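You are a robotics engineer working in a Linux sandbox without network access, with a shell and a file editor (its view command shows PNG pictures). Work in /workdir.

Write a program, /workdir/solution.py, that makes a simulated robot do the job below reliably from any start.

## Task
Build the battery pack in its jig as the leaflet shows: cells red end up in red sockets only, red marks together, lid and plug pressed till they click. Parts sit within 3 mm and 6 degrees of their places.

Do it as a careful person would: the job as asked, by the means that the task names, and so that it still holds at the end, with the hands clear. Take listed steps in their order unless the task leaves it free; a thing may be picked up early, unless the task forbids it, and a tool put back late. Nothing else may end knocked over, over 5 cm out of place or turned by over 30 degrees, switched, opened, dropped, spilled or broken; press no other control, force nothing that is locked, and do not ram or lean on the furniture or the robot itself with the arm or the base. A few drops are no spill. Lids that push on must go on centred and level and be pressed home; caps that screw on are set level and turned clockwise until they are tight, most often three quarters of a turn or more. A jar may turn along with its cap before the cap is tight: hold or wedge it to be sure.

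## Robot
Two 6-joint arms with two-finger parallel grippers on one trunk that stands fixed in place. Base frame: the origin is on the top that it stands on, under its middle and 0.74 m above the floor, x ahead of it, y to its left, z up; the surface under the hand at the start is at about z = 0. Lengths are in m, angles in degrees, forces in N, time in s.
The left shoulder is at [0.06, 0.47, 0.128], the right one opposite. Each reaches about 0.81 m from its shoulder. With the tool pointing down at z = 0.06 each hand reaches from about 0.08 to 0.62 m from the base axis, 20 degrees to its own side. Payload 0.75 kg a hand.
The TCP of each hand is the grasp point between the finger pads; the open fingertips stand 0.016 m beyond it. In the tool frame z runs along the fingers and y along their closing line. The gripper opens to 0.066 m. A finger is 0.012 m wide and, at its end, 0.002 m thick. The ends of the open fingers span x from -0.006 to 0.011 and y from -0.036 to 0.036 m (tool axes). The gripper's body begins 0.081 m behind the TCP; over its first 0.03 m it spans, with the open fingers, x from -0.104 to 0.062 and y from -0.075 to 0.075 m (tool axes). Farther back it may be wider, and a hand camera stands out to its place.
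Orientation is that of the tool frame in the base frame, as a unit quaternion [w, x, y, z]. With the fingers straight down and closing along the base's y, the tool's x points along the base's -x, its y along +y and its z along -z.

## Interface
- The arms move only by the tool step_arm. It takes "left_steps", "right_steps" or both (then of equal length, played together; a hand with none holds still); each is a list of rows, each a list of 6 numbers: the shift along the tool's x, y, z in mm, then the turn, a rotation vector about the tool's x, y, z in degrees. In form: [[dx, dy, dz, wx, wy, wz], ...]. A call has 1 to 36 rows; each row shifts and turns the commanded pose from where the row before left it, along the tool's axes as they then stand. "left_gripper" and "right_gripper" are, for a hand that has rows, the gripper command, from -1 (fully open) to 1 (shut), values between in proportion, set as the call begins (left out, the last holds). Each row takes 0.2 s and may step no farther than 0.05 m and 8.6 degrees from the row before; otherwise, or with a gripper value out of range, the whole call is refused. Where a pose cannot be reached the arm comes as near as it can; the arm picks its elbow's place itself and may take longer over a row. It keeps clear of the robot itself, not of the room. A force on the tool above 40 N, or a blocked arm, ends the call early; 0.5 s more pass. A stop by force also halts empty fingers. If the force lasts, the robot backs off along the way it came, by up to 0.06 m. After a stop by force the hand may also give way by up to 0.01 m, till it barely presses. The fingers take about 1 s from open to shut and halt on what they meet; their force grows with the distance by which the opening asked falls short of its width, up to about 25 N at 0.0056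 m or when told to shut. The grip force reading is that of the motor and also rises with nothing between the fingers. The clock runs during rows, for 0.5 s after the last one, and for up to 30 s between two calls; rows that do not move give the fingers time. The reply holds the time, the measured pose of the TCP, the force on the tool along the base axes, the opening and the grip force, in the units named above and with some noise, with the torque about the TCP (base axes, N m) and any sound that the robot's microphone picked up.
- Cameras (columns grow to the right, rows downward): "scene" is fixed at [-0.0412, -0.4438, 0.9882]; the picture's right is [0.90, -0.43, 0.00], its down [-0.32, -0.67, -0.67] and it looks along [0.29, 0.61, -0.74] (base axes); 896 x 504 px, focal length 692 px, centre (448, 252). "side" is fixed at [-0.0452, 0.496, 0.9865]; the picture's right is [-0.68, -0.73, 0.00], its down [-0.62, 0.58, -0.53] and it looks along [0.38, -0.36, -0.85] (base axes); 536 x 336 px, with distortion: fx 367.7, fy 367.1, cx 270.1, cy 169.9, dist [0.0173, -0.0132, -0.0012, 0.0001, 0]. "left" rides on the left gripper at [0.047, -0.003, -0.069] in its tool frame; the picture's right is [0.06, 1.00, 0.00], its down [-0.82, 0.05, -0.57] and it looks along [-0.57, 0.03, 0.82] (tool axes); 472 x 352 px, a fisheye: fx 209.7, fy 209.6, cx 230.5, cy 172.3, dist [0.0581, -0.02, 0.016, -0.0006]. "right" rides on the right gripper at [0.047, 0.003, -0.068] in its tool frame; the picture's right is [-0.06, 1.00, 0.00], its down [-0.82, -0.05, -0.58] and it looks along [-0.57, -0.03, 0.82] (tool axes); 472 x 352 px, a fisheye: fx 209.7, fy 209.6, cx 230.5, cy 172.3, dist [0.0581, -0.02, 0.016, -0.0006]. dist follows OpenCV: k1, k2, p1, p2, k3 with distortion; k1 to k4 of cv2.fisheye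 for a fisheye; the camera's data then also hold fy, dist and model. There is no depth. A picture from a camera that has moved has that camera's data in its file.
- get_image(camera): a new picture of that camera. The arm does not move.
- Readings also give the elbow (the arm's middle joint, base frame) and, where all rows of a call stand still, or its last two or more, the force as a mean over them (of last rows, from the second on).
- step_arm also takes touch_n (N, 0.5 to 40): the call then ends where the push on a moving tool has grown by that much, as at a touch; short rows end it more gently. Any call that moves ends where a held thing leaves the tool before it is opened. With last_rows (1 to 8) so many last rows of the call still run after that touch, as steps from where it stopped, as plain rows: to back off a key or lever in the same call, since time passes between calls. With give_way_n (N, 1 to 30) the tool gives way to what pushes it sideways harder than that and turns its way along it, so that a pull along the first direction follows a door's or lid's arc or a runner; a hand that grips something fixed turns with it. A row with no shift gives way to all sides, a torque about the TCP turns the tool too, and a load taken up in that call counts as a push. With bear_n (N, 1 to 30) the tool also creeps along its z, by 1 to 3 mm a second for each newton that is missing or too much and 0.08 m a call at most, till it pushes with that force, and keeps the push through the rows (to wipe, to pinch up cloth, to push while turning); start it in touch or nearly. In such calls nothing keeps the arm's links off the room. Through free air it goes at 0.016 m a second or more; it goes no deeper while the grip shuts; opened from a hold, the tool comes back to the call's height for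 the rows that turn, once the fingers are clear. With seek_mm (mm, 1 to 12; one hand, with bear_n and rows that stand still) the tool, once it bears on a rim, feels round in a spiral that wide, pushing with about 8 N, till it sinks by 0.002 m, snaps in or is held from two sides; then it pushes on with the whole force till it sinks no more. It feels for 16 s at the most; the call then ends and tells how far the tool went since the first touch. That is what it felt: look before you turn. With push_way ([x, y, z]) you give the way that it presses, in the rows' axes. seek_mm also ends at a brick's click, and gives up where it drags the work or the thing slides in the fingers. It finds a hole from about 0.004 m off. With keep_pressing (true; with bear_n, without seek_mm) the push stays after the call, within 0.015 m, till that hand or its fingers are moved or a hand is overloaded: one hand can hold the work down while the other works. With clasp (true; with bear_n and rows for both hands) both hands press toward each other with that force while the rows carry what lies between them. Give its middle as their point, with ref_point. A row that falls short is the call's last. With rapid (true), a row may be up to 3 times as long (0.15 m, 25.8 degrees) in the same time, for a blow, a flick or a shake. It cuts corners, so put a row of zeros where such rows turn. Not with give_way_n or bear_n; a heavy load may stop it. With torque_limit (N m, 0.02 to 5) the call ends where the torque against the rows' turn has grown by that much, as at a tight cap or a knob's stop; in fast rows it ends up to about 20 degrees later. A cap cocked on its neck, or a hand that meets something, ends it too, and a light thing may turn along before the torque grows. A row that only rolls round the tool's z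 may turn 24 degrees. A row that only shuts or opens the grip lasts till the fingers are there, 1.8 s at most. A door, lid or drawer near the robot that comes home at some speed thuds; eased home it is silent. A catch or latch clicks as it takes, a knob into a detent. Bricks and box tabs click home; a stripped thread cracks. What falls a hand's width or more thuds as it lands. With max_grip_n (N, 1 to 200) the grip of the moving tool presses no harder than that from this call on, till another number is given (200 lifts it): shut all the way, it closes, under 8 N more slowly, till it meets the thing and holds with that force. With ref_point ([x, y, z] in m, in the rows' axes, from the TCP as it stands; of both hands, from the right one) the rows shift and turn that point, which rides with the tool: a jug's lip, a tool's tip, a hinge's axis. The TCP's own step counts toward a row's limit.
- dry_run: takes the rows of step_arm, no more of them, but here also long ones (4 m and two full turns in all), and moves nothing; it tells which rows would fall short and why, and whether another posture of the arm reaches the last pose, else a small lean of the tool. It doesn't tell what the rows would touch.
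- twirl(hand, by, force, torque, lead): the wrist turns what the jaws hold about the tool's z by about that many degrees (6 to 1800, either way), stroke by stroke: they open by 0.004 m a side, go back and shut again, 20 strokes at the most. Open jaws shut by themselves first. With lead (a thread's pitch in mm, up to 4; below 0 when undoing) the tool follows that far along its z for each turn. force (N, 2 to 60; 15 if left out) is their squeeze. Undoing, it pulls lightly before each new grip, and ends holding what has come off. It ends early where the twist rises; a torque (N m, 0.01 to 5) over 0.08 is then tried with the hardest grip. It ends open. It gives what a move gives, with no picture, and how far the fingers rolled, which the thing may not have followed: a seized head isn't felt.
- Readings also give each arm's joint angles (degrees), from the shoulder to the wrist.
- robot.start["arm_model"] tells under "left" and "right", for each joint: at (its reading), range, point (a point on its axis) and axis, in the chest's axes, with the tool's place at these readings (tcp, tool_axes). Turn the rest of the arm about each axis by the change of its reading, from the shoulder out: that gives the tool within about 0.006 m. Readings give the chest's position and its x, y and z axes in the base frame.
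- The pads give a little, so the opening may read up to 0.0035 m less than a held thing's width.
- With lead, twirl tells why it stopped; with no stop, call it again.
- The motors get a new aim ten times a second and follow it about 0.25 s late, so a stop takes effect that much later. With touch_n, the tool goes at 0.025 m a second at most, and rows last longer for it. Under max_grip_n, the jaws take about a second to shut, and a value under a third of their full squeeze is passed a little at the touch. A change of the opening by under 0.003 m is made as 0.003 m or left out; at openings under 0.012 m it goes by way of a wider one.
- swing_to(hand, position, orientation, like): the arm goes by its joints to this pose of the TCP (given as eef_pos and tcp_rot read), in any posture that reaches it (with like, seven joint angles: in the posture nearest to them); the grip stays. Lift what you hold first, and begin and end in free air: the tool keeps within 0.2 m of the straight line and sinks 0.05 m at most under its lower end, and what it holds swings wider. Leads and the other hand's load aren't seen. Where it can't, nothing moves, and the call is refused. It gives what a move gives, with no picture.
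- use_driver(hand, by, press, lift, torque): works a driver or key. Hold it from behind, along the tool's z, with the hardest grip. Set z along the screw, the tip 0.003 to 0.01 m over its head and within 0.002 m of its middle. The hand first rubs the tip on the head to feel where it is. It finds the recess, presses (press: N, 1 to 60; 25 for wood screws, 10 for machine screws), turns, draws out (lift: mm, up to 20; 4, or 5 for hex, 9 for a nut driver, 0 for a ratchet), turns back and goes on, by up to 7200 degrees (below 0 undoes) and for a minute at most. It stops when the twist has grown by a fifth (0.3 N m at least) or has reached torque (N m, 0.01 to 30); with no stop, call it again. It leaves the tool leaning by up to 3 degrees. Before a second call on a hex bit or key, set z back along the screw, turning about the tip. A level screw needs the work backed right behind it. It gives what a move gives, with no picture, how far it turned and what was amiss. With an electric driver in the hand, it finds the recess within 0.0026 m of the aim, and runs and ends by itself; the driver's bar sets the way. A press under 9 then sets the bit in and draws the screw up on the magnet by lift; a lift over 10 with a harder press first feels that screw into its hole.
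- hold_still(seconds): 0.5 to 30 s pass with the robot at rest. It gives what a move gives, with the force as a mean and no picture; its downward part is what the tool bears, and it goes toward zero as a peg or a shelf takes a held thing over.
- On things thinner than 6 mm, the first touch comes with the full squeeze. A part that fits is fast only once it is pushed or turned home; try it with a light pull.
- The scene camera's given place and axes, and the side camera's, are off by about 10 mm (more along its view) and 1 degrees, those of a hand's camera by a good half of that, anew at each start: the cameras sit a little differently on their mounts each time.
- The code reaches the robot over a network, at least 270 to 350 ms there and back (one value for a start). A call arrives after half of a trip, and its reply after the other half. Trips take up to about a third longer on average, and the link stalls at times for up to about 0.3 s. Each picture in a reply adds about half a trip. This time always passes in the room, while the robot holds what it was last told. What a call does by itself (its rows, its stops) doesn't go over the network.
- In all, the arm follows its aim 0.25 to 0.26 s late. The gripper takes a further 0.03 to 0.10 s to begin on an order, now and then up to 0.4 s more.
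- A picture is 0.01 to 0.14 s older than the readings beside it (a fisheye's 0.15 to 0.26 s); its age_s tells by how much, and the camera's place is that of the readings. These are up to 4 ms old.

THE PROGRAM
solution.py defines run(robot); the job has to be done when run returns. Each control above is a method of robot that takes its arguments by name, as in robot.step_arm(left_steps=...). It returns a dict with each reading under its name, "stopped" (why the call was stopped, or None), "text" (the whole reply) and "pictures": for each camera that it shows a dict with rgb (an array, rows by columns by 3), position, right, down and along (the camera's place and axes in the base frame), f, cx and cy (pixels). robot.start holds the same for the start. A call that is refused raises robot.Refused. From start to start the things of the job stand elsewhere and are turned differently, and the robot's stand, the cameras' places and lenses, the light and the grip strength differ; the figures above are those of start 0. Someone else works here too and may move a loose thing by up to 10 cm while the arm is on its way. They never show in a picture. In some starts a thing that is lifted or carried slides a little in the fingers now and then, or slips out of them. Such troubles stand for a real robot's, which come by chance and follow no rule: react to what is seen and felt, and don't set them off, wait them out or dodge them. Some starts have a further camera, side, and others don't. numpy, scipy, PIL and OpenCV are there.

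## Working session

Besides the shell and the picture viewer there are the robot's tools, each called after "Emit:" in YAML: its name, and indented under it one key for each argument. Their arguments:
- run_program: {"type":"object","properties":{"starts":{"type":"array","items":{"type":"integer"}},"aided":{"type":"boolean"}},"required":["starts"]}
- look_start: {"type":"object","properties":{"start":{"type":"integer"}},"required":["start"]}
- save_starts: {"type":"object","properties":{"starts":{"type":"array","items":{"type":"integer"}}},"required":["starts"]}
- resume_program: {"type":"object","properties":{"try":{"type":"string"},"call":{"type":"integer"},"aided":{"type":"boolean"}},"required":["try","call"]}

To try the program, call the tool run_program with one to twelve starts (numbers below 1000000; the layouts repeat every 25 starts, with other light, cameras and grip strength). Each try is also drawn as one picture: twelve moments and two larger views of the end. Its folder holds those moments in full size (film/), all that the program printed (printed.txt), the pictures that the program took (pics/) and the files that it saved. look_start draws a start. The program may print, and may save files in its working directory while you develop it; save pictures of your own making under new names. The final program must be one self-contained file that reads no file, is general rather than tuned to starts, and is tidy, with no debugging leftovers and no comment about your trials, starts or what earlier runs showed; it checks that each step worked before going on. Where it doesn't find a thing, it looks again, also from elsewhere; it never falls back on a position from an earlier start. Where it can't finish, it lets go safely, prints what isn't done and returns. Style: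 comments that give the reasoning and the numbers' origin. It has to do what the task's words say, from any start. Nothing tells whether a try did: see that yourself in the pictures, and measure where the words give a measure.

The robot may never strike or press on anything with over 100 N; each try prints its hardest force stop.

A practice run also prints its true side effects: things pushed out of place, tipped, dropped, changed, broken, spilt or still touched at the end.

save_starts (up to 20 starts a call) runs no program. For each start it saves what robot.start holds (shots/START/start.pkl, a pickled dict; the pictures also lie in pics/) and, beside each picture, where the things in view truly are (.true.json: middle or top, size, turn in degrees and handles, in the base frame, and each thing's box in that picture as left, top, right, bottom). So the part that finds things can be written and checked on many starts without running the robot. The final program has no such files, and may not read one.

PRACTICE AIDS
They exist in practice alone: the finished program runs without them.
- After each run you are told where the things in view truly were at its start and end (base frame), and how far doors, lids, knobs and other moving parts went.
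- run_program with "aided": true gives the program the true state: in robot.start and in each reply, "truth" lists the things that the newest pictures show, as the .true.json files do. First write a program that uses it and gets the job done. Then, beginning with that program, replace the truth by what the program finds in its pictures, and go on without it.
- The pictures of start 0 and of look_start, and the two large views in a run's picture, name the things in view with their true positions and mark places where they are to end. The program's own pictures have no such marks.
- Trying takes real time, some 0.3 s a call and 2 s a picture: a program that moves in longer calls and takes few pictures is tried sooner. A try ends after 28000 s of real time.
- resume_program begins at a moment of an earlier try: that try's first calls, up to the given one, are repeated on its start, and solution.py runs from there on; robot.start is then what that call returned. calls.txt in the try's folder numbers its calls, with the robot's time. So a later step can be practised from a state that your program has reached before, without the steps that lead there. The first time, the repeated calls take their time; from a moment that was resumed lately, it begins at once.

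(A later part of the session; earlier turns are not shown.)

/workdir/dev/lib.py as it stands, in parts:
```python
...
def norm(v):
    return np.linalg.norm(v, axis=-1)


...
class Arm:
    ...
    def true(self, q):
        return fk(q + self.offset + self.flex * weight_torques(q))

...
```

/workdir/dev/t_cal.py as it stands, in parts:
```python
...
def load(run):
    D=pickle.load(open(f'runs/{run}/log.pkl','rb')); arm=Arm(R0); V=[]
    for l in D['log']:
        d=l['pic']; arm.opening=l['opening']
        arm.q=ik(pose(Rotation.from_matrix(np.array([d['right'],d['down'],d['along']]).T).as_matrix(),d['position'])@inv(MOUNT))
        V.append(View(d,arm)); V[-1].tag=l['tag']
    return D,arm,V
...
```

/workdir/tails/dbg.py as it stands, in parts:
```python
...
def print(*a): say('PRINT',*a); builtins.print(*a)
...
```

Emit:
run_program:
  starts: [108,109,110,111,112,113,114,115]

```text
start 108: the program ran to its end; ended at 1001 s after 616 calls; force stops 0; side effects: none; picture: runs/036_start108/film.png
truly, at the start (base frame, m): pack base middle [0.186, 0.16, 0.043], turned 50.0 degrees; pack cell middle [0.286, 0.246, 0.035], turned 37.0 degrees; pack cell middle [0.184, 0.379, 0.04], turned -76.0 degrees; pack cell middle [0.358, 0.446, 0.035], turned -122.0 degrees; pack cell middle [0.246, 0.345, 0.04], turned -76.0 degrees; pack cell middle [0.457, 0.241, 0.035], turned -115.0 degrees; pack cell middle [0.285, 0.404, 0.04], turned -76.0 degrees; pack casing middle [0.494, 0.016, 0.035], turned -161.0 degrees; contact lid middle [0.366, 0.051, 0.01], turned -75.0 degrees; safety plug middle [0.51, 0.26, 0.007], turned -38.0 degrees; motor arm middle [0.387, -0.273, 0.018], turned -89.0 degrees; motor arm middle [0.458, -0.273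, 0.018], turned -86.0 degrees; motor arm middle [0.315, -0.273, 0.018], turned -93.0 degrees; leaflet middle [0.679, -0.505, 0.133], turned -90.0 degrees; motor arm middle [0.252, -0.273, 0.018], turned -88.0 degrees; bottom plate middle [0.29, -0.735, 0.039], turned -90.0 degrees
truly, at the end (base frame, m): pack base middle [0.36, 0.215, 0.051], turned -90.0 degrees; pack cell middle [0.348, 0.24, 0.051], turned -10.0 degrees; pack cell middle [0.372, 0.239, 0.051], turned -78.0 degrees; pack cell middle [0.348, 0.19, 0.051], turned 145.0 degrees; pack cell middle [0.373, 0.189, 0.051], turned 177.0 degrees; pack cell middle [0.373, 0.215, 0.051], turned -85.0 degrees; pack cell middle [0.348, 0.215, 0.051], turned -104.0 degrees; pack casing middle [0.361, 0.214, 0.051], turned 90.0 degrees; contact lid middle [0.36, 0.215, 0.097], turned -90.0 degrees; safety plug middle [0.36, 0.226, 0.113], turned 91.0 degrees; motor arm middle [0.387, -0.273, 0.018], turned -89.0 degrees; cell stand middle [0.24, 0.369, 0.011], turned -76.0 degrees; motor arm middle [0.458, -0.273, 0.018], turned -86.0 degrees; plug stand middle [0.485, 0.375, 0.007], turned -90.0 degrees; motor arm middle [0.315, -0.273, 0.018], turned -93.0 degrees; leaflet middle [0.679, -0.505, 0.133], turned -90.0 degrees
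base: the base is not where it was
The battery pack is built.

start 109: the program ran to its end; ended at 1015 s after 610 calls; force stops 0; side effects: none; picture: runs/036_start109/film.png
truly, at the start (base frame, m): pack base middle [0.455, 0.191, 0.043], turned 122.0 degrees; pack cell middle [0.212, 0.281, 0.035], turned -117.0 degrees; pack cell middle [0.209, 0.39, 0.04], turned -88.0 degrees; pack cell middle [0.188, 0.459, 0.035], turned -37.0 degrees; pack cell middle [0.263, 0.344, 0.04], turned -88.0 degrees; pack cell middle [0.472, 0.305, 0.035], turned 98.0 degrees; pack cell middle [0.313, 0.394, 0.04], turned -88.0 degrees; pack casing middle [0.131, 0.132, 0.035], turned 107.0 degrees; contact lid middle [0.433, -0.033, 0.01], turned -114.0 degrees; safety plug middle [0.423, 0.39, 0.013], turned -40.0 degrees; leaflet middle [0.629, -0.505, 0.133], turned -90.0 degrees; motor arm middle [0.408, -0.273, 0.018], turned -86.0 degrees; motor arm middle [0.337, -0.273, 0.018], turned -89.0 degrees; motor arm middle [0.265, -0.273, 0.018], turned -93.0 degrees; motor arm middle [0.202, -0.273, 0.018], turned -88.0 degrees; cell stand middle [0.262, 0.368, 0.011], turned -88.0 degrees
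truly, at the end (base frame, m): pack base middle [0.31, 0.215, 0.051], turned -90.0 degrees; pack cell middle [0.298, 0.189, 0.051], turned -131.0 degrees; pack cell middle [0.298, 0.215, 0.051], turned -102.0 degrees; pack cell middle [0.323, 0.214, 0.051], turned -28.0 degrees; pack cell middle [0.323, 0.239, 0.051], turned -102.0 degrees; pack cell middle [0.298, 0.239, 0.051], turned 34.0 degrees; pack cell middle [0.323, 0.189, 0.051], turned -154.0 degrees; pack casing middle [0.311, 0.215, 0.051], turned 90.0 degrees; contact lid middle [0.31, 0.215, 0.097], turned -90.0 degrees; safety plug middle [0.31, 0.226, 0.113], turned 90.0 degrees; cell stand middle [0.261, 0.369, 0.011], turned -88.0 degrees; leaflet middle [0.629, -0.505, 0.133], turned -90.0 degrees; motor arm middle [0.408, -0.273, 0.018], turned -86.0 degrees; plug stand middle [0.436, 0.367, 0.007], turned -97.0 degrees; motor arm middle [0.337, -0.273, 0.018], turned -89.0 degrees; motor arm middle [0.265, -0.273, 0.018], turned -93.0 degrees
The battery pack is built.

start 110: the program ran to its end; ended at 918 s after 555 calls; force stops 0; side effects: none; picture: runs/036_start110/film.png
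truly, at the start (base frame, m): pack base middle [0.197, 0.128, 0.043], turned -103.0 degrees; pack cell middle [0.263, 0.262, 0.035], turned -68.0 degrees; pack cell middle [0.313, 0.403, 0.04], turned -96.0 degrees; pack cell middle [0.234, 0.394, 0.035], turned -37.0 degrees; pack cell middle [0.36, 0.35, 0.04], turned -96.0 degrees; pack cell middle [0.476, 0.267, 0.035], turned 84.0 degrees; pack cell middle [0.416, 0.392, 0.04], turned -96.0 degrees; pack casing middle [0.486, 0.023, 0.035], turned 73.0 degrees; contact lid middle [0.294, -0.039, 0.01], turned 109.0 degrees; safety plug middle [0.514, 0.184, 0.007], turned -38.0 degrees; cell stand middle [0.362, 0.374, 0.011], turned -96.0 degrees; motor arm middle [0.387, -0.273, 0.018], turned -89.0 degrees; motor arm middle [0.458, -0.273, 0.018], turned -86.0 degrees; plug stand middle [0.485, 0.375, 0.007], turned -90.0 degrees; motor arm middle [0.315, -0.273, 0.018], turned -93.0 degrees; leaflet middle [0.679, -0.505, 0.133], turned -90.0 degrees
truly, at the end (base frame, m): pack base middle [0.36, 0.215, 0.051], turned -90.0 degrees; pack cell middle [0.373, 0.215, 0.051], turned -23.0 degrees; pack cell middle [0.348, 0.215, 0.051], turned -124.0 degrees; pack cell middle [0.348, 0.19, 0.051], turned -86.0 degrees; pack cell middle [0.373, 0.189, 0.051], turned 148.0 degrees; pack cell middle [0.348, 0.24, 0.051], turned 32.0 degrees; pack cell middle [0.373, 0.24, 0.051], turned -125.0 degrees; pack casing middle [0.361, 0.215, 0.051], turned -90.0 degrees; contact lid middle [0.36, 0.215, 0.097], turned -89.0 degrees; safety plug middle [0.36, 0.226, 0.113], turned 92.0 degrees; cell stand middle [0.361, 0.374, 0.011], turned -96.0 degrees; motor arm middle [0.387, -0.273, 0.018], turned -89.0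 degrees; motor arm middle [0.458, -0.273, 0.018], turned -86.0 degrees; plug stand middle [0.485, 0.375, 0.007], turned -90.0 degrees; motor arm middle [0.315, -0.273, 0.018], turned -93.0 degrees; leaflet middle [0.679, -0.505, 0.133], turned -90.0 degrees
The battery pack is built.

start 111: the program ran to its end; ended at 1288 s after 786 calls; force stops 0; side effects: none; picture: runs/036_start111/film.png
truly, at the start (base frame, m): pack base middle [0.111, 0.176, 0.043], turned -62.0 degrees; pack cell middle [0.089, 0.268, 0.035], turned -95.0 degrees; pack cell middle [0.208, 0.398, 0.04], turned -91.0 degrees; pack cell middle [0.361, 0.468, 0.035], turned 89.0 degrees; pack cell middle [0.259, 0.349, 0.04], turned -91.0 degrees; pack cell middle [0.388, 0.29, 0.035], turned 164.0 degrees; pack cell middle [0.312, 0.397, 0.04], turned -91.0 degrees; pack casing middle [0.398, 0.201, 0.035], turned 51.0 degrees; contact lid middle [0.288, 0.028, 0.01], turned 100.0 degrees; safety plug middle [0.446, 0.31, 0.007], turned 169.0 degrees; leaflet middle [0.579, -0.505, 0.133], turned -90.0 degrees; motor arm middle [0.358, -0.273, 0.018], turned -86.0 degrees; motor arm middle [0.287, -0.273, 0.018], turned -89.0 degrees; motor arm middle [0.215, -0.273, 0.018], turned -93.0 degrees; plug stand middle [0.385, 0.375, 0.007], turned -90.0 degrees; cell stand middle [0.26, 0.373, 0.011], turned -91.0 degrees
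truly, at the end (base frame, m): pack base middle [0.26, 0.215, 0.051], turned -90.0 degrees; pack cell middle [0.247, 0.191, 0.051], turned -101.0 degrees; pack cell middle [0.272, 0.191, 0.051], turned -13.0 degrees; pack cell middle [0.247, 0.241, 0.051], turned -10.0 degrees; pack cell middle [0.272, 0.241, 0.051], turned -102.0 degrees; pack cell middle [0.272, 0.216, 0.051], turned -168.0 degrees; pack cell middle [0.247, 0.215, 0.051], turned -139.0 degrees; pack casing middle [0.259, 0.216, 0.051], turned -90.0 degrees; contact lid middle [0.26, 0.215, 0.097], turned -90.0 degrees; safety plug middle [0.26, 0.227, 0.113], turned -88.0 degrees; leaflet middle [0.579, -0.505, 0.133], turned -90.0 degrees; cell stand middle [0.259, 0.375, 0.011], turned -91.0 degrees; motor arm middle [0.358, -0.273, 0.018], turned -86.0 degrees; plug stand middle [0.385, 0.375, 0.007], turned -90.0 degrees; motor arm middle [0.287, -0.273, 0.018], turned -89.0 degrees; motor arm middle [0.215, -0.273, 0.018], turned -93.0 degrees
The battery pack is built.

start 112: the program ran to its end; ended at 1295 s after 791 calls; force stops 0; side effects: none; picture: runs/036_start112/film.png
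truly, at the start (base frame, m): pack base middle [0.203, 0.035, 0.043], turned -70.0 degrees; pack cell middle [0.157, 0.321, 0.035], turned -100.0 degrees; pack cell middle [0.249, 0.392, 0.04], turned -76.0 degrees; pack cell middle [0.441, 0.495, 0.035], turned -75.0 degrees; pack cell middle [0.311, 0.357, 0.04], turned -76.0 degrees; pack cell middle [0.464, 0.282, 0.035], turned -75.0 degrees; pack cell middle [0.35, 0.416, 0.04], turned -76.0 degrees; pack casing middle [0.221, 0.172, 0.035], turned -68.0 degrees; contact lid middle [0.461, 0.02, 0.01], turned -52.0 degrees; safety plug middle [0.465, 0.382, 0.012], turned 150.0 degrees; motor arm middle [0.387, -0.273, 0.018], turned -89.0 degrees; motor arm middle [0.458, -0.273, 0.018], turned -86.0 degrees; motor arm middle [0.315, -0.273, 0.018], turned -93.0 degrees; leaflet middle [0.679, -0.505, 0.133], turned -90.0 degrees; cell stand middle [0.306, 0.381, 0.011], turned -76.0 degrees; motor arm middle [0.252, -0.273, 0.018], turned -88.0 degrees
truly, at the end (base frame, m): pack base middle [0.36, 0.215, 0.051], turned -90.0 degrees; pack cell middle [0.372, 0.215, 0.051], turned -36.0 degrees; pack cell middle [0.372, 0.19, 0.051], turned -145.0 degrees; pack cell middle [0.347, 0.19, 0.051], turned -48.0 degrees; pack cell middle [0.372, 0.24, 0.051], turned -92.0 degrees; pack cell middle [0.347, 0.24, 0.051], turned -136.0 degrees; pack cell middle [0.347, 0.215, 0.051], turned -102.0 degrees; pack casing middle [0.359, 0.215, 0.051], turned -90.0 degrees; contact lid middle [0.36, 0.215, 0.097], turned -90.0 degrees; safety plug middle [0.359, 0.228, 0.113], turned 91.0 degrees; cell stand middle [0.305, 0.381, 0.011], turned -76.0 degrees; plug stand middle [0.433, 0.381, 0.007], turned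 -98.0 degrees; motor arm middle [0.387, -0.273, 0.018], turned -89.0 degrees; motor arm middle [0.458, -0.273, 0.018], turned -86.0 degrees; motor arm middle [0.315, -0.273, 0.018], turned -93.0 degrees; leaflet middle [0.679, -0.505, 0.133], turned -90.0 degrees
plug: the fingers did not close on the plug
cell 3: the held thing left the tool
cell 5: the held thing left the tool
lid: the lid is not where it was
The battery pack is built.

start 113: the program ran to its end; ended at 1068 s after 667 calls; force stops 0; side effects: none; picture: runs/036_start113/film.png
truly, at the start (base frame, m): pack base middle [0.247, 0.079, 0.043], turned -20.0 degrees; pack cell middle [0.172, 0.278, 0.035], turned 108.0 degrees; pack cell middle [0.262, 0.38, 0.04], turned -72.0 degrees; pack cell middle [0.25, 0.504, 0.035], turned 85.0 degrees; pack cell middle [0.327, 0.351, 0.04], turned -72.0 degrees; pack cell middle [0.479, 0.18, 0.035], turned 24.0 degrees; pack cell middle [0.361, 0.413, 0.04], turned -72.0 degrees; pack casing middle [0.441, -0.01, 0.035], turned -82.0 degrees; contact lid middle [0.244, -0.059, 0.01], turned -169.0 degrees; safety plug middle [0.472, 0.508, 0.007], turned -180.0 degrees; cell stand middle [0.319, 0.373, 0.011], turned -72.0 degrees; motor arm middle [0.387, -0.273, 0.018], turned -89.0 degrees; motor arm middle [0.458, -0.273, 0.018], turned -86.0 degrees; motor arm middle [0.315, -0.273, 0.018], turned -93.0 degrees; plug stand middle [0.485, 0.375, 0.007], turned -90.0 degrees; leaflet middle [0.679, -0.505, 0.133], turned -90.0 degrees
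truly, at the end (base frame, m): pack base middle [0.361, 0.215, 0.051], turned -90.0 degrees; pack cell middle [0.373, 0.215, 0.051], turned 169.0 degrees; pack cell middle [0.372, 0.19, 0.051], turned 4.0 degrees; pack cell middle [0.348, 0.19, 0.051], turned 2.0 degrees; pack cell middle [0.372, 0.24, 0.051], turned -87.0 degrees; pack cell middle [0.348, 0.24, 0.051], turned -32.0 degrees; pack cell middle [0.348, 0.215, 0.051], turned -101.0 degrees; pack casing middle [0.361, 0.215, 0.051], turned 90.0 degrees; contact lid middle [0.361, 0.215, 0.097], turned -90.0 degrees; safety plug middle [0.36, 0.227, 0.113], turned 92.0 degrees; cell stand middle [0.319, 0.373, 0.011], turned -72.0 degrees; motor arm middle [0.387, -0.273, 0.018], turned -89.0 degrees; motor arm middle [0.458, -0.273, 0.018], turned -86.0 degrees; plug stand middle [0.485, 0.375, 0.007], turned -90.0 degrees; motor arm middle [0.315, -0.273, 0.018], turned -93.0 degrees; leaflet middle [0.679, -0.505, 0.133], turned -90.0 degrees
base: the held thing left the tool
base: the base is not in the fingers
base: the base is not in the fingers
The battery pack is built.

start 114: the program ran to its end; ended at 1000 s after 610 calls; force stops 0; side effects: none; picture: runs/036_start114/film.png
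truly, at the start (base frame, m): pack base middle [0.43, -0.062, 0.043], turned -13.0 degrees; pack cell middle [0.124, 0.305, 0.035], turned 135.0 degrees; pack cell middle [0.21, 0.435, 0.04], turned -86.0 degrees; pack cell middle [0.261, 0.438, 0.04], turned -86.0 degrees; pack cell middle [0.265, 0.39, 0.04], turned -86.0 degrees; pack cell middle [0.382, 0.283, 0.035], turned -21.0 degrees; pack cell middle [0.313, 0.442, 0.04], turned -86.0 degrees; pack casing middle [0.399, 0.122, 0.035], turned -146.0 degrees; contact lid middle [0.231, 0.032, 0.01], turned -74.0 degrees; safety plug middle [0.417, 0.499, 0.007], turned 1.0 degrees; leaflet middle [0.579, -0.505, 0.133], turned -90.0 degrees; motor arm middle [0.358, -0.273, 0.018], turned -86.0 degrees; motor arm middle [0.287, -0.273, 0.018], turned -89.0 degrees; plug stand middle [0.385, 0.375, 0.007], turned -90.0 degrees; cell stand middle [0.263, 0.414, 0.011], turned -86.0 degrees; motor arm middle [0.215, -0.273, 0.018], turned -93.0 degrees
truly, at the end (base frame, m): pack base middle [0.26, 0.215, 0.051], turned -90.0 degrees; pack cell middle [0.247, 0.239, 0.051], turned 123.0 degrees; pack cell middle [0.247, 0.215, 0.051], turned -137.0 degrees; pack cell middle [0.247, 0.189, 0.051], turned -114.0 degrees; pack cell middle [0.272, 0.19, 0.051], turned 152.0 degrees; pack cell middle [0.272, 0.215, 0.051], turned 10.0 degrees; pack cell middle [0.272, 0.239, 0.051], turned -124.0 degrees; pack casing middle [0.26, 0.214, 0.051], turned 90.0 degrees; contact lid middle [0.26, 0.215, 0.097], turned -90.0 degrees; safety plug middle [0.26, 0.226, 0.113], turned -88.0 degrees; leaflet middle [0.579, -0.505, 0.133], turned -90.0 degrees; motor arm middle [0.358, -0.273, 0.018], turned -86.0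 degrees; cell stand middle [0.263, 0.414, 0.011], turned -86.0 degrees; plug stand middle [0.385, 0.375, 0.007], turned -90.0 degrees; motor arm middle [0.287, -0.273, 0.018], turned -89.0 degrees; leaflet middle [0.579, 0.215, 0.133], turned -90.0 degrees
base: the base is not in the fingers
The battery pack is built.

start 115: the program ran to its end; ended at 1027 s after 624 calls; force stops 0; side effects: none; picture: runs/036_start115/film.png
truly, at the start (base frame, m): pack base middle [0.199, 0.189, 0.043], turned 2.0 degrees; pack cell middle [0.227, 0.272, 0.035], turned -152.0 degrees; pack cell middle [0.298, 0.414, 0.04], turned -90.0 degrees; pack cell middle [0.388, 0.503, 0.035], turned 122.0 degrees; pack cell middle [0.35, 0.366, 0.04], turned -90.0 degrees; pack cell middle [0.499, 0.271, 0.035], turned -112.0 degrees; pack cell middle [0.402, 0.414, 0.04], turned -90.0 degrees; pack casing middle [0.482, -0.044, 0.035], turned -36.0 degrees; contact lid middle [0.327, 0.005, 0.01], turned -87.0 degrees; safety plug middle [0.523, 0.389, 0.011], turned 97.0 degrees; cell stand middle [0.35, 0.39, 0.011], turned -90.0 degrees; motor arm middle [0.387, -0.273, 0.018], turned -89.0 degrees; motor arm middle [0.458, -0.273, 0.018], turned -86.0 degrees; motor arm middle [0.315, -0.273, 0.018], turned -93.0 degrees; plug stand middle [0.493, 0.393, 0.007], turned -61.0 degrees; leaflet middle [0.679, -0.505, 0.133], turned -90.0 degrees
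truly, at the end (base frame, m): pack base middle [0.361, 0.215, 0.051], turned -90.0 degrees; pack cell middle [0.348, 0.19, 0.051], turned -179.0 degrees; pack cell middle [0.348, 0.215, 0.051], turned -122.0 degrees; pack cell middle [0.373, 0.215, 0.051], turned 124.0 degrees; pack cell middle [0.372, 0.239, 0.051], turned -123.0 degrees; pack cell middle [0.348, 0.24, 0.051], turned -170.0 degrees; pack cell middle [0.373, 0.19, 0.051], turned -32.0 degrees; pack casing middle [0.36, 0.215, 0.051], turned -90.0 degrees; contact lid middle [0.361, 0.215, 0.097], turned -90.0 degrees; safety plug middle [0.36, 0.227, 0.113], turned 89.0 degrees; cell stand middle [0.35, 0.39, 0.011], turned -90.0 degrees; motor arm middle [0.387, -0.273, 0.018], turned -89.0 degrees; motor arm middle [0.458, -0.273, 0.018], turned -86.0 degrees; motor arm middle [0.315, -0.273, 0.018], turned -93.0 degrees; plug stand middle [0.493, 0.393, 0.007], turned -61.0 degrees; leaflet middle [0.679, -0.505, 0.133], turned -90.0 degrees
lid: the lid is not where it was
The battery pack is built.
```

```bash
cd /workdir && ls shots/12 shots/12/pics; python - <<'E'
import json,glob
for s in (12,37,1,26,6,31,9,34,15):
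    seen=set()
    for f in glob.glob(f'shots/{s}/**/*.true.json',recursive=True):
        d=json.load(open(f))
        items=d if isinstance(d,list) else d.get('things',d)
        for t in (items if isinstance(items,list) else items.values()):
            txt=json.dumps(t)
            if 'plug' in txt:
                k={kk:vv for kk,vv in t.items() if kk not in('box','handles','size')}
                if str(k) not in seen: seen.add(str(k)); print(s,k)
E
ls runs/036_start112; cat runs/036_start112/printed.txt; grep -il "force" runs/03[56]_*/calls.txt | head; sed -n 1,5p runs/036_start112/calls.txt
```

```text
shots/12:
pics
start.pkl

shots/12/pics:
000_left.json
000_left.png
000_left.true.json
000_right.json
000_right.png
000_right.true.json
000_scene.json
000_scene.png
000_scene.true.json
000_side.json
000_side.png
000_side.true.json
12 {'name': 'safety plug', 'centre': [0.465, 0.382, 0.012], 'yaw': 150.0, 'tilt': 90, 'foot_top_z': [0.0, 0.023]}
37 {'name': 'safety plug', 'centre': [0.465, 0.382, 0.012], 'yaw': 150.0, 'tilt': 90, 'foot_top_z': [0.0, 0.023]}
37 {'name': 'plug stand', 'centre': [0.44, 0.379, 0.007], 'yaw': -95.0, 'tilt': 0, 'foot_top_z': [0.0, 0.014]}
1 {'name': 'safety plug', 'centre': [0.471, 0.38, 0.01], 'yaw': -149.0, 'tilt': 76, 'foot_top_z': [-0.003, 0.023]}
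1 {'name': 'plug stand', 'centre': [0.439, 0.367, 0.007], 'yaw': -100.0, 'tilt': 0, 'foot_top_z': [0.0, 0.014]}
26 {'name': 'safety plug', 'centre': [0.471, 0.38, 0.01], 'yaw': -149.0, 'tilt': 76, 'foot_top_z': [-0.003, 0.023]}
26 {'name': 'plug stand', 'centre': [0.439, 0.367, 0.007], 'yaw': -100.0, 'tilt': 0, 'foot_top_z': [0.0, 0.014]}
6 {'name': 'safety plug', 'centre': [0.474, 0.391, 0.012], 'yaw': -19.0, 'tilt': 90, 'foot_top_z': [0.0, 0.024]}
31 {'name': 'safety plug', 'centre': [0.474, 0.391, 0.012], 'yaw': -19.0, 'tilt': 90, 'foot_top_z': [0.0, 0.024]}
31 {'name': 'plug stand', 'centre': [0.498, 0.391, 0.007], 'yaw': -94.0, 'tilt': 0, 'foot_top_z': [0.0, 0.014]}
9 {'name': 'safety plug', 'centre': [0.423, 0.39, 0.013], 'yaw': -40.0, 'tilt': 90, 'foot_top_z': [0.006, 0.02]}
9 {'name': 'plug stand', 'centre': [0.437, 0.367, 0.007], 'yaw': -98.0, 'tilt': 0, 'foot_top_z': [0.0, 0.014]}
34 {'name': 'safety plug', 'centre': [0.423, 0.39, 0.013], 'yaw': -40.0, 'tilt': 90, 'foot_top_z': [0.006, 0.02]}
34 {'name': 'plug stand', 'centre': [0.437, 0.367, 0.007], 'yaw': -98.0, 'tilt': 0, 'foot_top_z': [0.0, 0.014]}
15 {'name': 'safety plug', 'centre': [0.523, 0.389, 0.011], 'yaw': 97.0, 'tilt': 96, 'foot_top_z': [0.0, 0.022]}
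15 {'name': 'plug stand', 'centre': [0.493, 0.393, 0.007], 'yaw': -61.0, 'tilt': 0, 'foot_top_z': [0.0, 0.014]}
calls.txt
film
film.png
pics
printed.txt
solution.py
plug: the fingers did not close on the plug
cell 3: the held thing left the tool
cell 5: the held thing left the tool
lid: the lid is not where it was
The battery pack is built.
1 2.1 s step_arm
2 2.4 s get_image
3 4.7 s step_arm
4 5.0 s get_image
5 7.4 s step_arm
```

View /workdir/runs/036_start112/film.png

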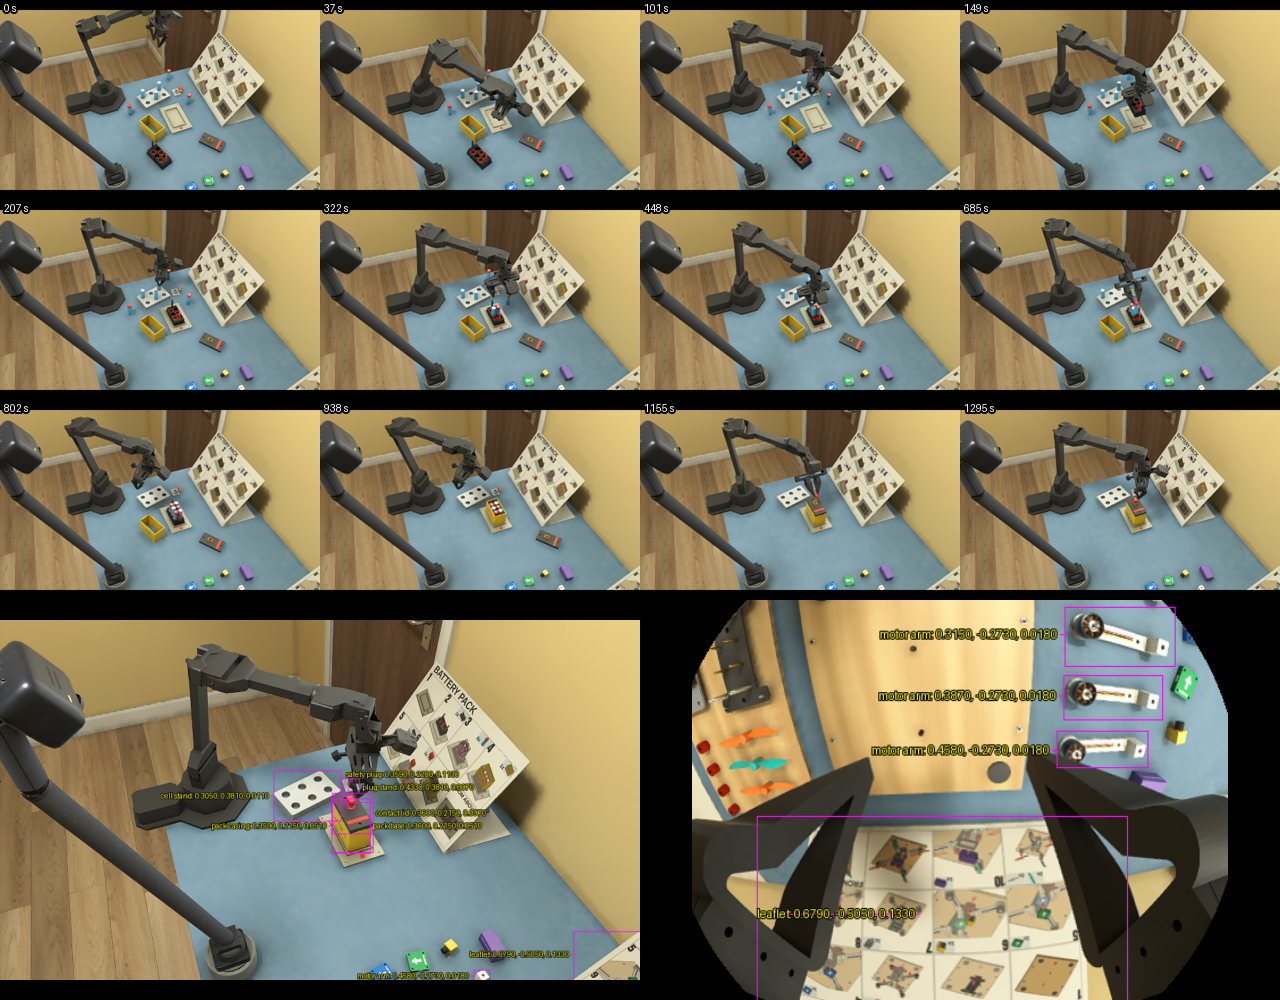

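View /workdir/runs/036_start113/film.png

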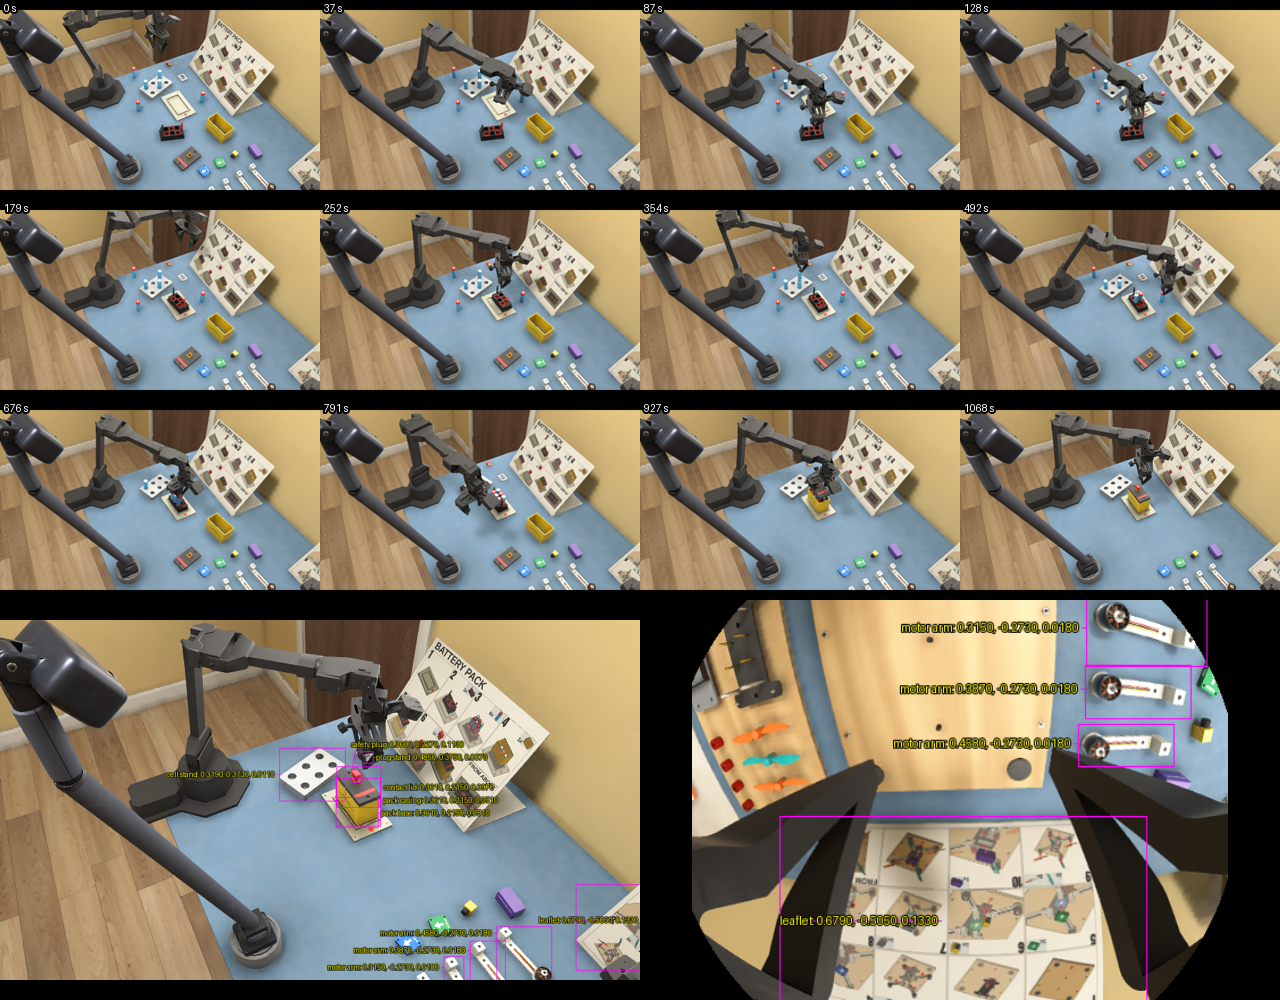

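```bash
cd /workdir && ls runs/036_start113/pics | head -4; ls runs/036_start113/pics | wc -l; cat > dev/polarity.py <<'E'
import glob, json, sys, numpy as np, cv2
tiles=[]
for d in sorted(glob.glob('runs/035_start*')+glob.glob('runs/036_start*')):
    best=None
    for f in sorted(glob.glob(d+'/pics/*left.png')):
        im=cv2.imread(f); c=im[20:170,150:320].astype(int)
        b,g,r=c[...,0],c[...,1],c[...,2]
        yellow=((r>1.5*b)&(g>1.3*b)&(g>0.68*r)&(r>70)).sum()
        red=((r>1.6*g)&(r>90)).sum()
        cyan=((b>1.5*r)&(g>1.3*r)&(b>120)).sum()
        j=json.load(open(f[:-4]+'.json'))
        p=np.array(j['position']); rt=np.array(j['right'])
        # the seat view that looks along -y (picture's right is -x)
        if rt[0]<-0.9 and 0.2<p[2]<0.3 and abs(p[1]-0.2)<0.08 and yellow>900 and red>350:
            if best is None: best=(f,im)
    if best is None: print('none',d); continue
    t=cv2.resize(best[1][10:190,150:320],None,fx=1.8,fy=1.8,interpolation=cv2.INTER_CUBIC)
    cv2.putText(t,d[-3:],(4,20),0,0.7,(255,255,255),2); tiles.append(t); print(best[0])
while len(tiles)%4: tiles.append(0*tiles[0])
cv2.imwrite('/tmp/polarity.png',np.vstack([np.hstack(tiles[i:i+4]) for i in range(0,len(tiles),4)]))
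E
python dev/polarity.py
```

```text
000_left.json
000_left.png
000_right.json
000_right.png
346
runs/035_start100/pics/061_left.png
runs/035_start101/pics/057_left.png
none runs/035_start102
none runs/035_start103
runs/035_start104/pics/057_left.png
none runs/035_start105
runs/035_start106/pics/091_left.png
none runs/035_start107
runs/036_start108/pics/091_left.png
none runs/036_start109
none runs/036_start110
none runs/036_start111
runs/036_start112/pics/463_left.png
none runs/036_start113
none runs/036_start114
runs/036_start115/pics/059_left.png
```

```bash
cd /workdir && cat > dev/polarity.py <<'E'
import glob, json, numpy as np, cv2
JX={101:.31,109:.31,111:.26,114:.26}
tiles=[]
for d in sorted(glob.glob('runs/035_start*')+glob.glob('runs/036_start*')):
    P=np.array([JX.get(int(d[-3:]),.36),.215,.08]); views=[]
    for f in sorted(glob.glob(d+'/pics/*left.png')):
        j=json.load(open(f[:-4]+'.json')); v=P-np.array(j['position'])
        c=np.array([v@np.array(j[k]) for k in('right','down','along')])
        a=np.arctan2(np.hypot(*c[:2]),c[2]); px=c[:2]/np.hypot(*c[:2])*a*j['f']+[j['cx'],j['cy']]
        if 0.14<np.linalg.norm(v)<0.23 and 60<px[1]<130 and abs(px[0]-230)<50 and j['right'][0]<-0.9:
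            im=cv2.imread(f); x,y=px.astype(int); t=np.pad(im,((40,40),(0,0),(0,0)))[y-45:y+135,x-80:x+80]
            b,g,r=t.astype(int).transpose(2,0,1)
            views.append((f,t,((r>1.5*b)&(g>1.3*b)&(g>0.68*r)&(r>70))[40:150,35:125].sum()))
    # the last three such views are those of casing, lid and plug; take the first with the casing on
    late=[v for v in views if v[2]>700 and int(v[0][-12:-9])>300] or views[-3:]
    f,t,_=late[0]; print(f,len(views))
    t=cv2.resize(t,None,fx=1.8,fy=1.8,interpolation=cv2.INTER_CUBIC)
    cv2.putText(t,d[-3:],(4,20),0,0.7,(255,255,255),2); tiles.append(t)
cv2.imwrite('/tmp/polarity.png',np.vstack([np.hstack(tiles[i:i+4]) for i in range(0,len(tiles),4)]))
E
python dev/polarity.py
```

```text
runs/035_start100/pics/039_left.png 1
runs/035_start101/pics/037_left.png 1
runs/035_start102/pics/037_left.png 1
runs/035_start103/pics/037_left.png 1
runs/035_start104/pics/037_left.png 1
runs/035_start105/pics/037_left.png 1
runs/035_start106/pics/037_left.png 1
runs/035_start107/pics/039_left.png 1
runs/036_start108/pics/037_left.png 1
runs/036_start109/pics/037_left.png 1
runs/036_start110/pics/037_left.png 1
runs/036_start111/pics/037_left.png 1
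runs/036_start112/pics/037_left.png 1
runs/036_start113/pics/037_left.png 1
runs/036_start114/pics/037_left.png 1
runs/036_start115/pics/037_left.png 1
```

View /tmp/polarity.png

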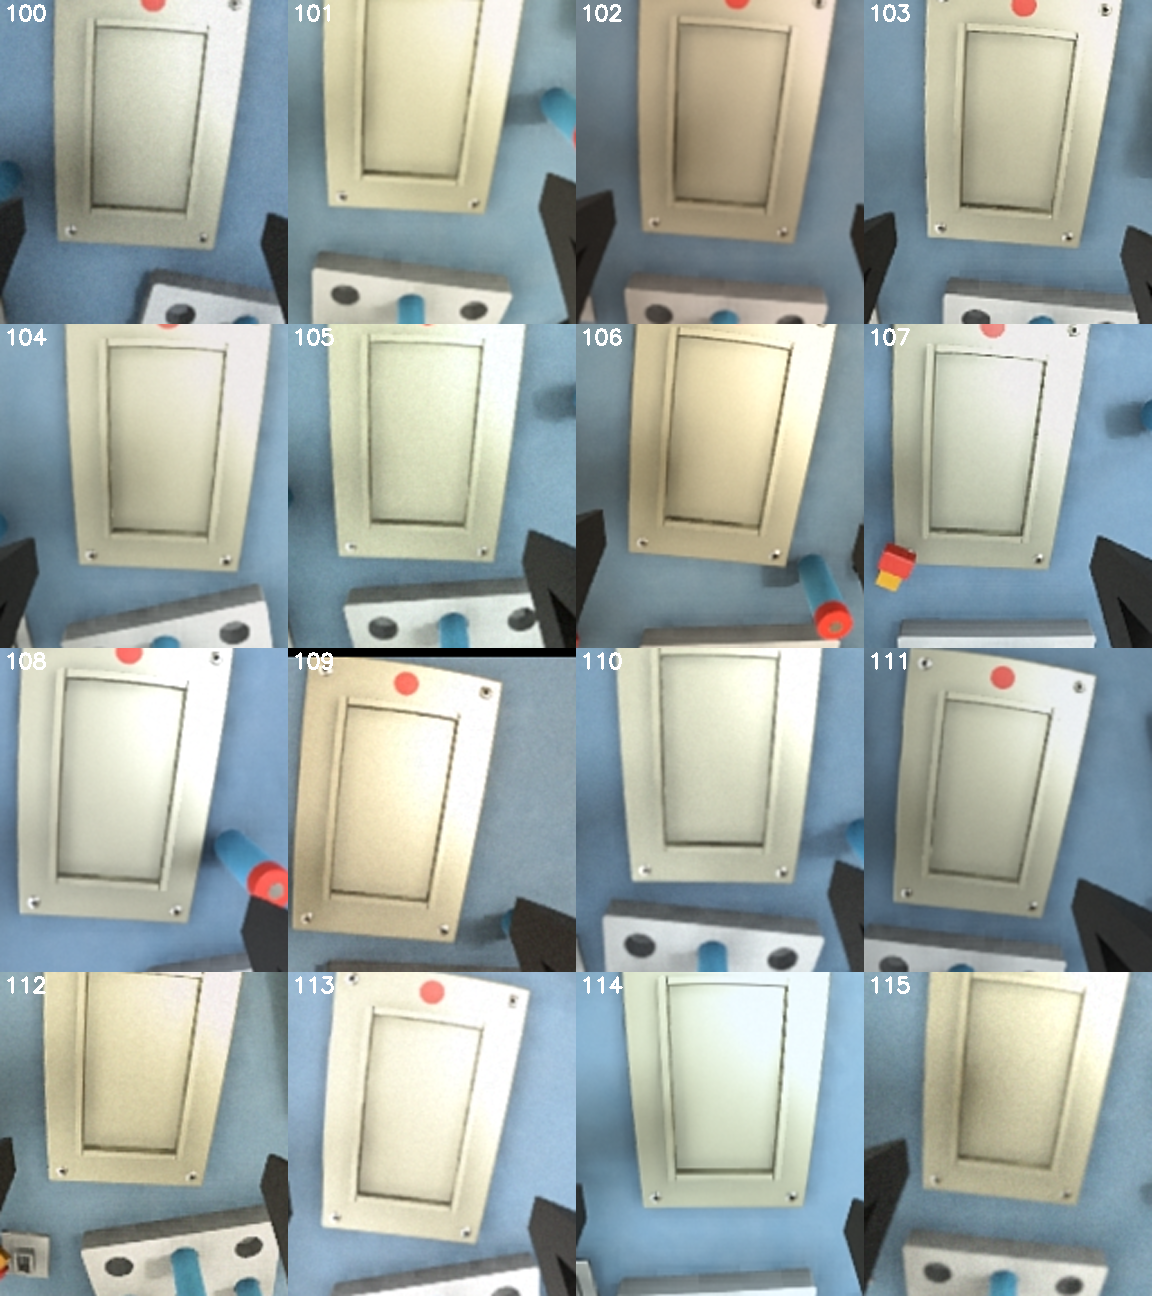

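```bash
cd /workdir && ls runs/036_start113/pics/*.png | xargs -n1 basename | tr '\n' ' ' | cut -c1-1500; echo; python - <<'E'
import glob, json, numpy as np
d='runs/036_start113'; P=np.array([.36,.215,.08])
for f in sorted(glob.glob(d+'/pics/*left.png'))[-60:]:
    j=json.load(open(f[:-4]+'.json')); v=P-np.array(j['position'])
    if j['right'][0]<-0.8: print(f[-13:],np.round(j['position'],3),np.round(j['right'],2),round(np.linalg.norm(v),3))
E
```

```text
000_left.png 000_right.png 000_scene.png 000_side.png 002_left.png 004_left.png 007_left.png 010_left.png 012_left.png 015_left.png 017_left.png 020_left.png 022_left.png 025_left.png 027_left.png 030_left.png 032_left.png 035_left.png 037_left.png 040_left.png 042_left.png 061_left.png 064_left.png 066_left.png 069_left.png 071_left.png 074_left.png 076_left.png 078_left.png 081_left.png 083_left.png 086_left.png 089_left.png 091_left.png 101_left.png 104_left.png 114_left.png 118_left.png 121_left.png 123_left.png 125_left.png 128_left.png 130_left.png 132_left.png 134_left.png 137_left.png 139_left.png 141_left.png 144_left.png 146_left.png 157_left.png 160_left.png 174_left.png 178_left.png 180_left.png 183_left.png 185_left.png 187_left.png 189_left.png 192_left.png 194_left.png 196_left.png 198_left.png 200_left.png 203_left.png 205_left.png 216_left.png 219_left.png 234_left.png 241_left.png 247_left.png 249_left.png 251_left.png 253_left.png 263_left.png 266_left.png 286_left.png 293_left.png 298_left.png 301_left.png 303_left.png 305_left.png 314_left.png 318_left.png 333_left.png 341_left.png 346_left.png 348_left.png 350_left.png 353_left.png 364_left.png 367_left.png 383_left.png 390_left.png 396_left.png 398_left.png 400_left.png 402_left.png 411_left.png 415_left.png 431_left.png 439_left.png 444_left.png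 446_left.png 448_left.png 450_left.png 464_left.png 467_left.png 483_left.png 491_left.png 496_left.png 498_left.png 500_left.png 502_left.png 513_left.png 516

/568_left.png [ 0.442 -0.016  0.199] [-0.99 -0.16 -0.02] 0.273
/570_left.png [ 0.442 -0.016  0.175] [-0.99 -0.14 -0.01] 0.262
/578_left.png [ 0.441 -0.014  0.167] [-0.99 -0.13  0.  ] 0.258
/682_left.png [0.469 0.521 0.212] [-1.    0.04  0.04] 0.351
/684_left.png [0.47  0.516 0.125] [-1.    0.04  0.04] 0.324
/694_left.png [0.47  0.519 0.124] [-1.    0.04  0.04] 0.326
```

```bash
cd /workdir && python - <<'E'
import glob, json, numpy as np
d='runs/036_start113'; P=np.array([.36,.215,.08])
for f in sorted(glob.glob(d+'/pics/*left.png'))[-62:]:
    j=json.load(open(f[:-4]+'.json')); v=P-np.array(j['position'])
    if np.linalg.norm(v[:2])<0.12: print(f[-12:],np.round(j['position'],3),np.round(j['right'],2),round(np.linalg.norm(v),3))
E
```

```text
498_left.png [0.313 0.204 0.249] [0.32 0.95 0.05] 0.176
516_left.png [0.343 0.16  0.261] [-0.71  0.71  0.04] 0.19
534_left.png [0.342 0.16  0.181] [-0.7   0.71  0.03] 0.116
540_left.png [0.342 0.16  0.172] [-0.71  0.71  0.03] 0.108
545_left.png [0.374 0.229 0.25 ] [1.   0.02 0.01] 0.171
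547_left.png [0.336 0.204 0.248] [0.32 0.94 0.05] 0.17
555_left.png [0.408 0.205 0.261] [0.6  0.8  0.04] 0.187
557_left.png [0.307 0.27  0.271] [0.62 0.78 0.06] 0.206
581_left.png [0.36  0.216 0.265] [1.   0.01 0.03] 0.185
595_left.png [0.363 0.211 0.193] [1.   0.   0.02] 0.113
602_left.png [0.363 0.212 0.17 ] [ 1.   -0.    0.03] 0.09
607_left.png [0.363 0.257 0.25 ] [1.   0.02 0.01] 0.176
609_left.png [0.324 0.228 0.252] [0.32 0.95 0.05] 0.176
618_left.png [0.407 0.205 0.263] [0.6  0.8  0.05] 0.189
620_left.png [0.308 0.268 0.27 ] [0.62 0.78 0.05] 0.204
645_left.png [0.362 0.244 0.218] [1.   0.   0.02] 0.141
651_left.png [0.363 0.244 0.196] [ 1.   -0.    0.02] 0.12
655_left.png [0.362 0.244 0.187] [ 1.   -0.    0.03] 0.111
659_left.png [0.361 0.256 0.297] [1.   0.03 0.01] 0.221
661_left.png [0.325 0.228 0.295] [0.32 0.95 0.06] 0.218
669_left.png [0.408 0.202 0.262] [0.6  0.8  0.05] 0.189
671_left.png [0.308 0.268 0.271] [0.63 0.78 0.04] 0.205
697_left.png [0.277 0.223 0.17 ] [-0.02  1.    0.02] 0.123
703_left.png [0.275 0.222 0.145] [-0.02  1.    0.01] 0.107
711_left.png [0.277 0.221 0.131] [-0.01  1.    0.  ] 0.098
716_left.png [0.362 0.268 0.317] [1.   0.03 0.02] 0.243
718_left.png [0.324 0.24  0.312] [0.31 0.95 0.05] 0.236
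720_left.png [0.361 0.257 0.268] [1.   0.02 0.01] 0.192
722_left.png [0.325 0.229 0.269] [0.32 0.95 0.05] 0.193
```

```bash
cd /workdir && cat > dev/polarity.py <<'E'
import glob, json, numpy as np, cv2
tiles=[]
for d in sorted(glob.glob('runs/035_start*')+glob.glob('runs/036_start*')):
    best=None
    for f in sorted(glob.glob(d+'/pics/*left.png')):
        j=json.load(open(f[:-4]+'.json')); p=j['position']
        if j['right'][0]>0.95 and 0.225<p[2]<0.275 and 0.2<p[1]<0.3 and int(f[-12:-9])>300:
            t=cv2.imread(f)[10:160,165:305]; b,g,r=t.astype(int).transpose(2,0,1)
            yellow=((r>1.5*b)&(g>1.3*b)&(g>0.68*r)&(r>70)).sum()
            if best is None or yellow>best[0]: best=yellow,f,t
    print(best[1]); t=cv2.resize(best[2],None,fx=2,fy=2,interpolation=cv2.INTER_CUBIC)
    cv2.putText(t,d[-3:],(4,20),0,0.7,(255,255,255),2); tiles.append(t)
cv2.imwrite('/tmp/polarity.png',np.vstack([np.hstack(tiles[i:i+4]) for i in range(0,len(tiles),4)]))
E
python dev/polarity.py | wc -l
```

```text
16
```

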